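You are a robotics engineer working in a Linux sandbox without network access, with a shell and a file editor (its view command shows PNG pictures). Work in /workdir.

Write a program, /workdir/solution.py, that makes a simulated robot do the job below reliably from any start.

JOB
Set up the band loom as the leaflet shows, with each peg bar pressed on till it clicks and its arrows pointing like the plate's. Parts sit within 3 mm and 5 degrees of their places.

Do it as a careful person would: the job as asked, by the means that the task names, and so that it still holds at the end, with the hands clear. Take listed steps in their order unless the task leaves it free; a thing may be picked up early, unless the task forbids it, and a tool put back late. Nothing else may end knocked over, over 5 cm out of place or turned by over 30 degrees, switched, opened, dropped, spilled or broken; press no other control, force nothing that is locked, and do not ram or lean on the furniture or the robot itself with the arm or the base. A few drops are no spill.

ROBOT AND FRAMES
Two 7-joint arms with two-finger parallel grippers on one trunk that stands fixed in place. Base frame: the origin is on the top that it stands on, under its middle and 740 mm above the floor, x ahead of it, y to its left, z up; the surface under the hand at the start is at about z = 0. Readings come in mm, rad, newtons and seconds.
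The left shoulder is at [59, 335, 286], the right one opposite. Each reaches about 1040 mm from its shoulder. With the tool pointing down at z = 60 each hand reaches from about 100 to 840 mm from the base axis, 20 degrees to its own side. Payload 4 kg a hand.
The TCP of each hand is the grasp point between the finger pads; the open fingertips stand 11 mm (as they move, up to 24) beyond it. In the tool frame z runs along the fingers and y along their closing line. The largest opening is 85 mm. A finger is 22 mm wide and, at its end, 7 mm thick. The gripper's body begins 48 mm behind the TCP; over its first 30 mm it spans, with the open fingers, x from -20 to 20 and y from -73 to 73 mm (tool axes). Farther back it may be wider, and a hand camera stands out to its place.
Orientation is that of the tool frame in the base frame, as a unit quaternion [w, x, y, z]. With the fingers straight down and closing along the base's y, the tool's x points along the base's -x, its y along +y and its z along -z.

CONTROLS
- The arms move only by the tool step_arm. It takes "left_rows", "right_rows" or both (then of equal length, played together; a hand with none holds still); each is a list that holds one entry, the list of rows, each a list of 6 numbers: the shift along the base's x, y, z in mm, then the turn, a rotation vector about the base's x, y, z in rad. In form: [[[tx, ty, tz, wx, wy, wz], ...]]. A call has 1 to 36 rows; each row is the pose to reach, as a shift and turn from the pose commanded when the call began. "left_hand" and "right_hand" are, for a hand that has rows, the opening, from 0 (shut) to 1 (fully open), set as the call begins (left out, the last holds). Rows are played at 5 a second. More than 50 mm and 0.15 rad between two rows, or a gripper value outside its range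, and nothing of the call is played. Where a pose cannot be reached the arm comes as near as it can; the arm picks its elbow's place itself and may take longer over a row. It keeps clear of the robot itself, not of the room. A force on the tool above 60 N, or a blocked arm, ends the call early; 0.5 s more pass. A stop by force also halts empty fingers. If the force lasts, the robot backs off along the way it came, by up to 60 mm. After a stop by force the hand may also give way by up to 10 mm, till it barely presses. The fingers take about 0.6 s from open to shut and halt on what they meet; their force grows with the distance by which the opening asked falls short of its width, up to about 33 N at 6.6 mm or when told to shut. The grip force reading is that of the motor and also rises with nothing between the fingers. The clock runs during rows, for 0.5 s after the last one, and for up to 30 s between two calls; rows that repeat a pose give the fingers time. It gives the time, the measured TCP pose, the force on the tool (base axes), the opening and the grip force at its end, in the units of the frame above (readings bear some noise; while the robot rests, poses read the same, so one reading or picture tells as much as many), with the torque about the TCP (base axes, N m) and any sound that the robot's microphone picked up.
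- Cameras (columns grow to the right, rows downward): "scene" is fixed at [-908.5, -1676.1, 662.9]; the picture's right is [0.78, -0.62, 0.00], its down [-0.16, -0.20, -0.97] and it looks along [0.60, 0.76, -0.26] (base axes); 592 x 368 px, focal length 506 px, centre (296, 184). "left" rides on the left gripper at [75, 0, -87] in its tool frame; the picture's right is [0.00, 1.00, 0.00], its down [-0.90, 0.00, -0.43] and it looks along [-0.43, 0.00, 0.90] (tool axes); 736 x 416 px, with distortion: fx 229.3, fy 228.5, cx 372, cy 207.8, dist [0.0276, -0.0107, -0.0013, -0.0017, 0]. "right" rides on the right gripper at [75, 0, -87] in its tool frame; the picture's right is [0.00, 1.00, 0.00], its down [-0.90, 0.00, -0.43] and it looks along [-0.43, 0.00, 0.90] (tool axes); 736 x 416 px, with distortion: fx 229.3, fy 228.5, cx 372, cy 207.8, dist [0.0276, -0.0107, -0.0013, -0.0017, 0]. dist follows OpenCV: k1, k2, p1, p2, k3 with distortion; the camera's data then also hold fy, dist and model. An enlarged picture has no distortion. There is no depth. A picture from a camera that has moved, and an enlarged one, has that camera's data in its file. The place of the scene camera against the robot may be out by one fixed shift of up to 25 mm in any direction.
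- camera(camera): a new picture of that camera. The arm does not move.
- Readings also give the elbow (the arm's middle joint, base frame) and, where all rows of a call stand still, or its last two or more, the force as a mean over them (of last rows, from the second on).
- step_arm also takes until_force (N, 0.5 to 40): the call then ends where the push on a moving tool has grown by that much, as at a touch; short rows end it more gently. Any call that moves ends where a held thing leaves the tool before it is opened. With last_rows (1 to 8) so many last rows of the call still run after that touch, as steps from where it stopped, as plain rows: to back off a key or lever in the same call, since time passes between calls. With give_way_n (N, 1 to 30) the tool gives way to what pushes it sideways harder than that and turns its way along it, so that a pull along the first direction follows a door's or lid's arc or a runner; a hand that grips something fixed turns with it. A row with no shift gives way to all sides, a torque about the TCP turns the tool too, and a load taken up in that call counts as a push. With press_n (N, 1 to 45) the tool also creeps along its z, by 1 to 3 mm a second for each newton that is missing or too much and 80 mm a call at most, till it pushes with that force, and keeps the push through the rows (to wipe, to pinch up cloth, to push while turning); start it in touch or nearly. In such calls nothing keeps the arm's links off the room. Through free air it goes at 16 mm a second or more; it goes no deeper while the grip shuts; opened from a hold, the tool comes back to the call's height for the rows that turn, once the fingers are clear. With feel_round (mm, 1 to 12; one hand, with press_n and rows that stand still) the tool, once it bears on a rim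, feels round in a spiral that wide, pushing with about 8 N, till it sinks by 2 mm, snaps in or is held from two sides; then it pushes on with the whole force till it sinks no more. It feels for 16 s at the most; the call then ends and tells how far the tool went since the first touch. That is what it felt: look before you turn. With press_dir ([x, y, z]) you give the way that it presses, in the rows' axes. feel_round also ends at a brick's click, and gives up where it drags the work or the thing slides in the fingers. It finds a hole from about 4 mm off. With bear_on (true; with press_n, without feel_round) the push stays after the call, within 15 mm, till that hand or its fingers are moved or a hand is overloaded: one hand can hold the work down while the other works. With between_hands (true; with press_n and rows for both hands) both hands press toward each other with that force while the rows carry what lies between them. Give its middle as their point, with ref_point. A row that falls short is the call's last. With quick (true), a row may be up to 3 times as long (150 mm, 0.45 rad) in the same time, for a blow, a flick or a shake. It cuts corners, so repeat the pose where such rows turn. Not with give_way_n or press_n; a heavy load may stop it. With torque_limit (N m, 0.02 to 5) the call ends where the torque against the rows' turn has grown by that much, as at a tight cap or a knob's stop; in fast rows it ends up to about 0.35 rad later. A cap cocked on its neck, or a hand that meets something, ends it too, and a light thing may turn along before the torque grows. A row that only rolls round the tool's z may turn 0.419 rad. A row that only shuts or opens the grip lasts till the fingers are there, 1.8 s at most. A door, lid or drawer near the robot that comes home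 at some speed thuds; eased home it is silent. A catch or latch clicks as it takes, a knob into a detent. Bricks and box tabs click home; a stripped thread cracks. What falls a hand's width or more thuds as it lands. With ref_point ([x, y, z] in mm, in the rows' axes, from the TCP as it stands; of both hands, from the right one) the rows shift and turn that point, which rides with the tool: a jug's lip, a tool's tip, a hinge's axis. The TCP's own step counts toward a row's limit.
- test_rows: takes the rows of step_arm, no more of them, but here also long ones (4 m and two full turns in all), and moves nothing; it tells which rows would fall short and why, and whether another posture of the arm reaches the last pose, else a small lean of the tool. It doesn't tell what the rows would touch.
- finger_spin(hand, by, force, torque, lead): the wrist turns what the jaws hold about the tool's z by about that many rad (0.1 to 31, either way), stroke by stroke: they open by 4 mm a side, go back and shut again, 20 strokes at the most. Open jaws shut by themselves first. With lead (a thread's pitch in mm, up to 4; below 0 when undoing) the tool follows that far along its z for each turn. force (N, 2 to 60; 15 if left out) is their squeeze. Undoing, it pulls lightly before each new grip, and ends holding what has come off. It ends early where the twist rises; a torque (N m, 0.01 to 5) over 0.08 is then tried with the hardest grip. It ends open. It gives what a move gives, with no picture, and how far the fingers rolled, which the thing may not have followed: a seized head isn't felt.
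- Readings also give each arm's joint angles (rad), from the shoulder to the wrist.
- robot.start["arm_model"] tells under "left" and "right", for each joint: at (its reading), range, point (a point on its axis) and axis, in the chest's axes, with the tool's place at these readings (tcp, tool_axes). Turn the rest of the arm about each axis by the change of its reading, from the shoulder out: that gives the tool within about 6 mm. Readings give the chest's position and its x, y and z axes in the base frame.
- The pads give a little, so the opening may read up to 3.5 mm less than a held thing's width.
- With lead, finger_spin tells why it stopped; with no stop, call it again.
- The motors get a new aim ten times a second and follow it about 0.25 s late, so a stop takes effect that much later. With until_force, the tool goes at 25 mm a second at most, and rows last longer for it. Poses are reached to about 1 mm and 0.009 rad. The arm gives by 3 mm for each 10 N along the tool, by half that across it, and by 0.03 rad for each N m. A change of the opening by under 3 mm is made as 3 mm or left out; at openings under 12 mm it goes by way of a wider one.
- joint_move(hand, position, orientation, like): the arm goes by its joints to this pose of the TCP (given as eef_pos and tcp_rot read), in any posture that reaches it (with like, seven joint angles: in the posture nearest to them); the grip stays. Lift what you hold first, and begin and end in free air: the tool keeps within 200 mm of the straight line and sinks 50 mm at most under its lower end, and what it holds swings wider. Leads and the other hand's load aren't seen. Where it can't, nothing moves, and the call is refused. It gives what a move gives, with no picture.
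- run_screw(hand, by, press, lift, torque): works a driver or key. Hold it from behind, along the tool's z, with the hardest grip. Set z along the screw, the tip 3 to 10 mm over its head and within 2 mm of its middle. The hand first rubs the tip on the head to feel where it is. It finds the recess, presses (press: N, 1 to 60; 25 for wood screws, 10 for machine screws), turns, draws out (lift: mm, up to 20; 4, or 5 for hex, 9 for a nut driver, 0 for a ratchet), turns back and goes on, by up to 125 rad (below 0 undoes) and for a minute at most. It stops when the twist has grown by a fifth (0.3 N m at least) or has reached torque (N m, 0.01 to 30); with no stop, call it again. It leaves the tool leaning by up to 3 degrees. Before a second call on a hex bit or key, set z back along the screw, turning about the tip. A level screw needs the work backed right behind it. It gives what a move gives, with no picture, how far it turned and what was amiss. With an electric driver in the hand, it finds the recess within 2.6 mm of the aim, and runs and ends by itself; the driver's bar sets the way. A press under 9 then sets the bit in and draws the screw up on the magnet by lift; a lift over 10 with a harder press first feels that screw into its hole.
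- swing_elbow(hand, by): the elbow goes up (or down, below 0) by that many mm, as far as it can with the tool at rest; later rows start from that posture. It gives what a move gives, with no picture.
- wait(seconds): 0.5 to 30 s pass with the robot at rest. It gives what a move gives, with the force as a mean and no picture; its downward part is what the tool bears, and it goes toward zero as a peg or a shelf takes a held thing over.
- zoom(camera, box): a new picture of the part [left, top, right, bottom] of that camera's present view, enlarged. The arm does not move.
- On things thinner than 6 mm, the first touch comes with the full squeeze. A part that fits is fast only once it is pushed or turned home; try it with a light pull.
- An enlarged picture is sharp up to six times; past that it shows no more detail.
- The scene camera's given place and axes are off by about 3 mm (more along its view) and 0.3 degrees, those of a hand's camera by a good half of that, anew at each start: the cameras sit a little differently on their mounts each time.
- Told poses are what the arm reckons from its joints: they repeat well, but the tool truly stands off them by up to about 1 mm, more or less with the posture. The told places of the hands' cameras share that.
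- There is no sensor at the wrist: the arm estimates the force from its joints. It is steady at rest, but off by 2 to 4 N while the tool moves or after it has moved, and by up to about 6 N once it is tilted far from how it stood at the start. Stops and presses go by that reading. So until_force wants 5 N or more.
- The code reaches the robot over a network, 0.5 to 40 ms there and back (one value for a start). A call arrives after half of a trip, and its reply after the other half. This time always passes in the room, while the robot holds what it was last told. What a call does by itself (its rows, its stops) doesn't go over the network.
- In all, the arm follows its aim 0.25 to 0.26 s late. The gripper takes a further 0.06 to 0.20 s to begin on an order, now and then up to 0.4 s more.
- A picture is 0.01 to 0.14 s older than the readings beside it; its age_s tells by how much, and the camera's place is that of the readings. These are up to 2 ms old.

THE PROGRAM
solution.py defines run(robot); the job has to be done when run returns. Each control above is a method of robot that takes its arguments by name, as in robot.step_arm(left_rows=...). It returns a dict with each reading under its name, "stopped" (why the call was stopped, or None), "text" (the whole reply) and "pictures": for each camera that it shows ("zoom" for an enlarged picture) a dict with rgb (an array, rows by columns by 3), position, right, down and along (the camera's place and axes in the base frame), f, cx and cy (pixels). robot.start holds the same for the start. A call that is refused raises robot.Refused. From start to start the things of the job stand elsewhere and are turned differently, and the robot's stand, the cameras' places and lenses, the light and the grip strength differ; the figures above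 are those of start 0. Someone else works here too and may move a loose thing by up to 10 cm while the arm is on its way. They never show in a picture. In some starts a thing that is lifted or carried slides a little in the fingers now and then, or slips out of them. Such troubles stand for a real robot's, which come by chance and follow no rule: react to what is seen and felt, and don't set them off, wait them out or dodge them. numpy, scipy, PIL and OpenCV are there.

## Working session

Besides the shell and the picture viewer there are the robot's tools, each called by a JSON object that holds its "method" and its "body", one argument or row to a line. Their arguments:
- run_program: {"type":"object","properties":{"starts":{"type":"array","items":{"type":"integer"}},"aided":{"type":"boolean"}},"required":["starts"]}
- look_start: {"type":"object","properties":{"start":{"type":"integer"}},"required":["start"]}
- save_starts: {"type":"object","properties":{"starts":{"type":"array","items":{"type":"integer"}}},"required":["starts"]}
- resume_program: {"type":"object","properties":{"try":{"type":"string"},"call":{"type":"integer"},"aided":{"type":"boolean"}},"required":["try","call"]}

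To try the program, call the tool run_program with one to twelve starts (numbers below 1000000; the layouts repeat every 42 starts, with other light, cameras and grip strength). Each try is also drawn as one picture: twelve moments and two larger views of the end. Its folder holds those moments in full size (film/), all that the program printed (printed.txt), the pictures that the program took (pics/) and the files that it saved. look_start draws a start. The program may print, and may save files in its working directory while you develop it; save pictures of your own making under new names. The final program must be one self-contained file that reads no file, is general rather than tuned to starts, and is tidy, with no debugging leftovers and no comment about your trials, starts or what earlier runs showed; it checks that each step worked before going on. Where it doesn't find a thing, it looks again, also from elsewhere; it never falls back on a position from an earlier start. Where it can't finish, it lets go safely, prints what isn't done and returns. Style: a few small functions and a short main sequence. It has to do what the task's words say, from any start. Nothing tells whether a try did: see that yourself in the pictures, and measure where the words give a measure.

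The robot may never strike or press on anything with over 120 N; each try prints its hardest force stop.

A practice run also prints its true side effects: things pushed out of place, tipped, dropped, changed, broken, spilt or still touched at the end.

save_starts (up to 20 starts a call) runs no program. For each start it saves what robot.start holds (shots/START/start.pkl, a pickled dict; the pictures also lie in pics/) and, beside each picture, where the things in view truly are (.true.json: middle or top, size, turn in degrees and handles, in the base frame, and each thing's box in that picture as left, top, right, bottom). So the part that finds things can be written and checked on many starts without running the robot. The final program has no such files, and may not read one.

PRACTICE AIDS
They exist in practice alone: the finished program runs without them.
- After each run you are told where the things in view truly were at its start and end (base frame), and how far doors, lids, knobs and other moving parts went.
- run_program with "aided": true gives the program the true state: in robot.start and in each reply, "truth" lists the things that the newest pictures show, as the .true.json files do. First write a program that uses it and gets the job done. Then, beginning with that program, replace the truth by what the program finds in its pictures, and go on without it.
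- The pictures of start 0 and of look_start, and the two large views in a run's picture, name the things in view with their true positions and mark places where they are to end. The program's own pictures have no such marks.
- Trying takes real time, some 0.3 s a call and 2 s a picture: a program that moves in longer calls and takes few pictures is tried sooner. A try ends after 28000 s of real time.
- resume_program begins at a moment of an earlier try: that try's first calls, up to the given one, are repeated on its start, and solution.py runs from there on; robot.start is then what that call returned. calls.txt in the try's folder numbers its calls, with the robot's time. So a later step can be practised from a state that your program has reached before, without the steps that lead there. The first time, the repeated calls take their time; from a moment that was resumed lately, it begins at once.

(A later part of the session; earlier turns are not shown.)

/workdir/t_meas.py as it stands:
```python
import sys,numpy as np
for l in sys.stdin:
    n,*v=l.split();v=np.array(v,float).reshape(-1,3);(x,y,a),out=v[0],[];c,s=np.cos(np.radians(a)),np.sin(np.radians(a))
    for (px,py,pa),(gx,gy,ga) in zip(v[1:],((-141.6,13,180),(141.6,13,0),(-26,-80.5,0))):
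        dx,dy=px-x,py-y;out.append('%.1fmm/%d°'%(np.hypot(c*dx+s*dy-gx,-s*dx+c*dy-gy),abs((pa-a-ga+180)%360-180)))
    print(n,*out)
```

```bash
cd /workdir; cat > /tmp/m36 <<'EOF'
133 348 227 -100 385 364 81 337 86 -99 273 266 -100
134 320 101 -89 332 243 90 334 -41 -90 240 125 -89
135 370 52 -90 383 193 90 383 -91 -90 290 76 -90
136 395 -25 -89 405 117 91 411 -166 -89 314 -1 -89
137 357 -45 -17 225 9 163 496 -74 -17 309 -115 -17
138 322 257 -91 338 399 89 334 116 -91 242 284 -91
139 356 171 -93 376 311 87 362 29 -92 276 201 -93
140 370 153 -90 381 294 91 383 10 -90 289 179 -90
141 370 51 -91 385 193 89 382 -92 -91 290 77 -91
EOF
python3 t_meas.py < /tmp/m36; python3 t_fin.py 036 $(awk '{print $1":"$2","$3","$4}' /tmp/m36)
cat runs/03[3-6]*/printed.txt | sed 's/stopped in row.*: //' | sort | uniq -c; echo tries with slips out: $(grep -l "left the tool" runs/03[3-6]*/printed.txt | wc -l); cmp solution.py final_v1.py && cmp solution.py runs/036_start141/solution.py && echo same
```

```text
133 0.4mm/1° 1.1mm/1° 0.6mm/0°
134 1.5mm/1° 1.6mm/1° 1.1mm/0°
135 0.6mm/0° 1.4mm/0° 2.1mm/0°
136 0.6mm/0° 0.6mm/0° 0.6mm/0°
137 0.4mm/0° 0.2mm/0° 0.7mm/0°
138 0.8mm/0° 1.7mm/0° 0.4mm/0°
139 0.8mm/0° 0.4mm/1° 1.0mm/0°
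140 2.1mm/1° 1.4mm/0° 0.5mm/0°
141 0.8mm/0° 1.9mm/0° 1.4mm/0°
      1 Setback: the force on the tool changed by as much as was asked
      6 Setback: the grip missed
     33 Setback: the held thing left the tool
      2 Setback: the part does not go in
      8 Setback: the part has slid in the fingers
      1 Setback: the part is not seen in its place
     16 Setback: the part is not where it was
      1 Setback: the plate is not where it was
     42 The loom is set up.
tries with slips out: 16
same
```

View /workdir/v/fin_036.png

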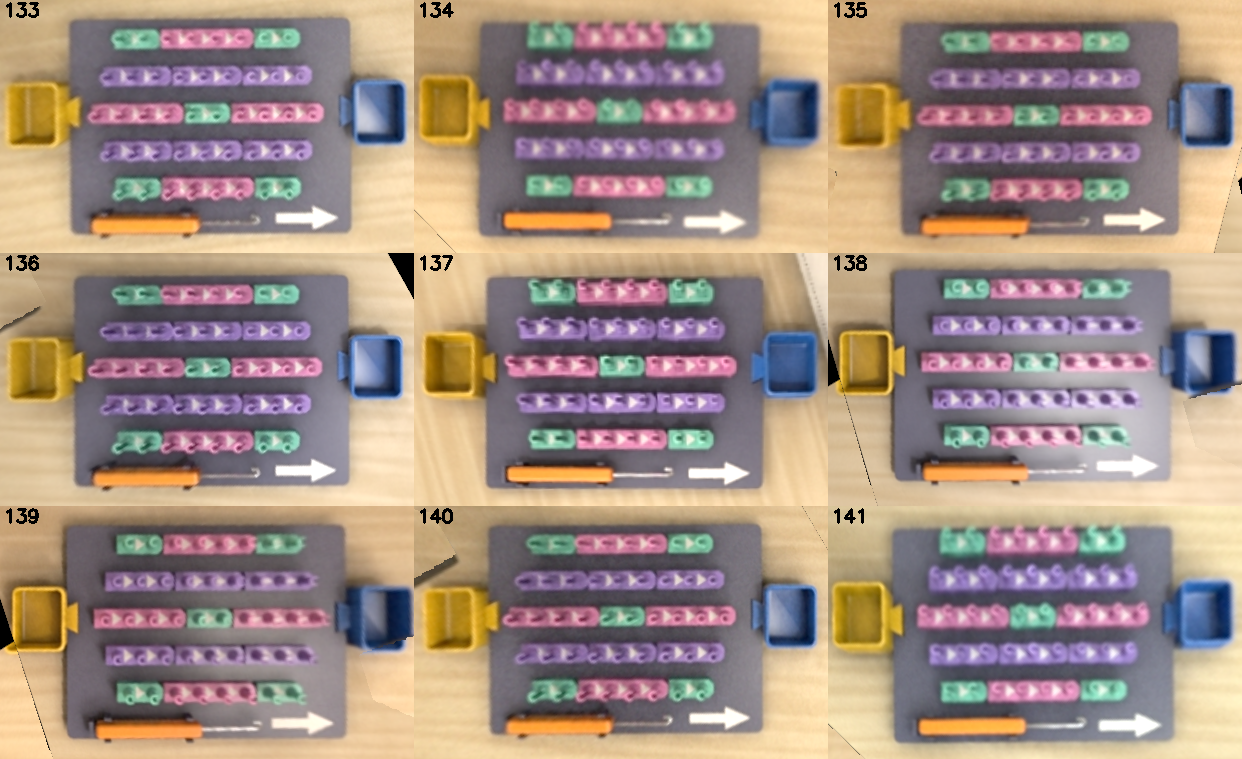

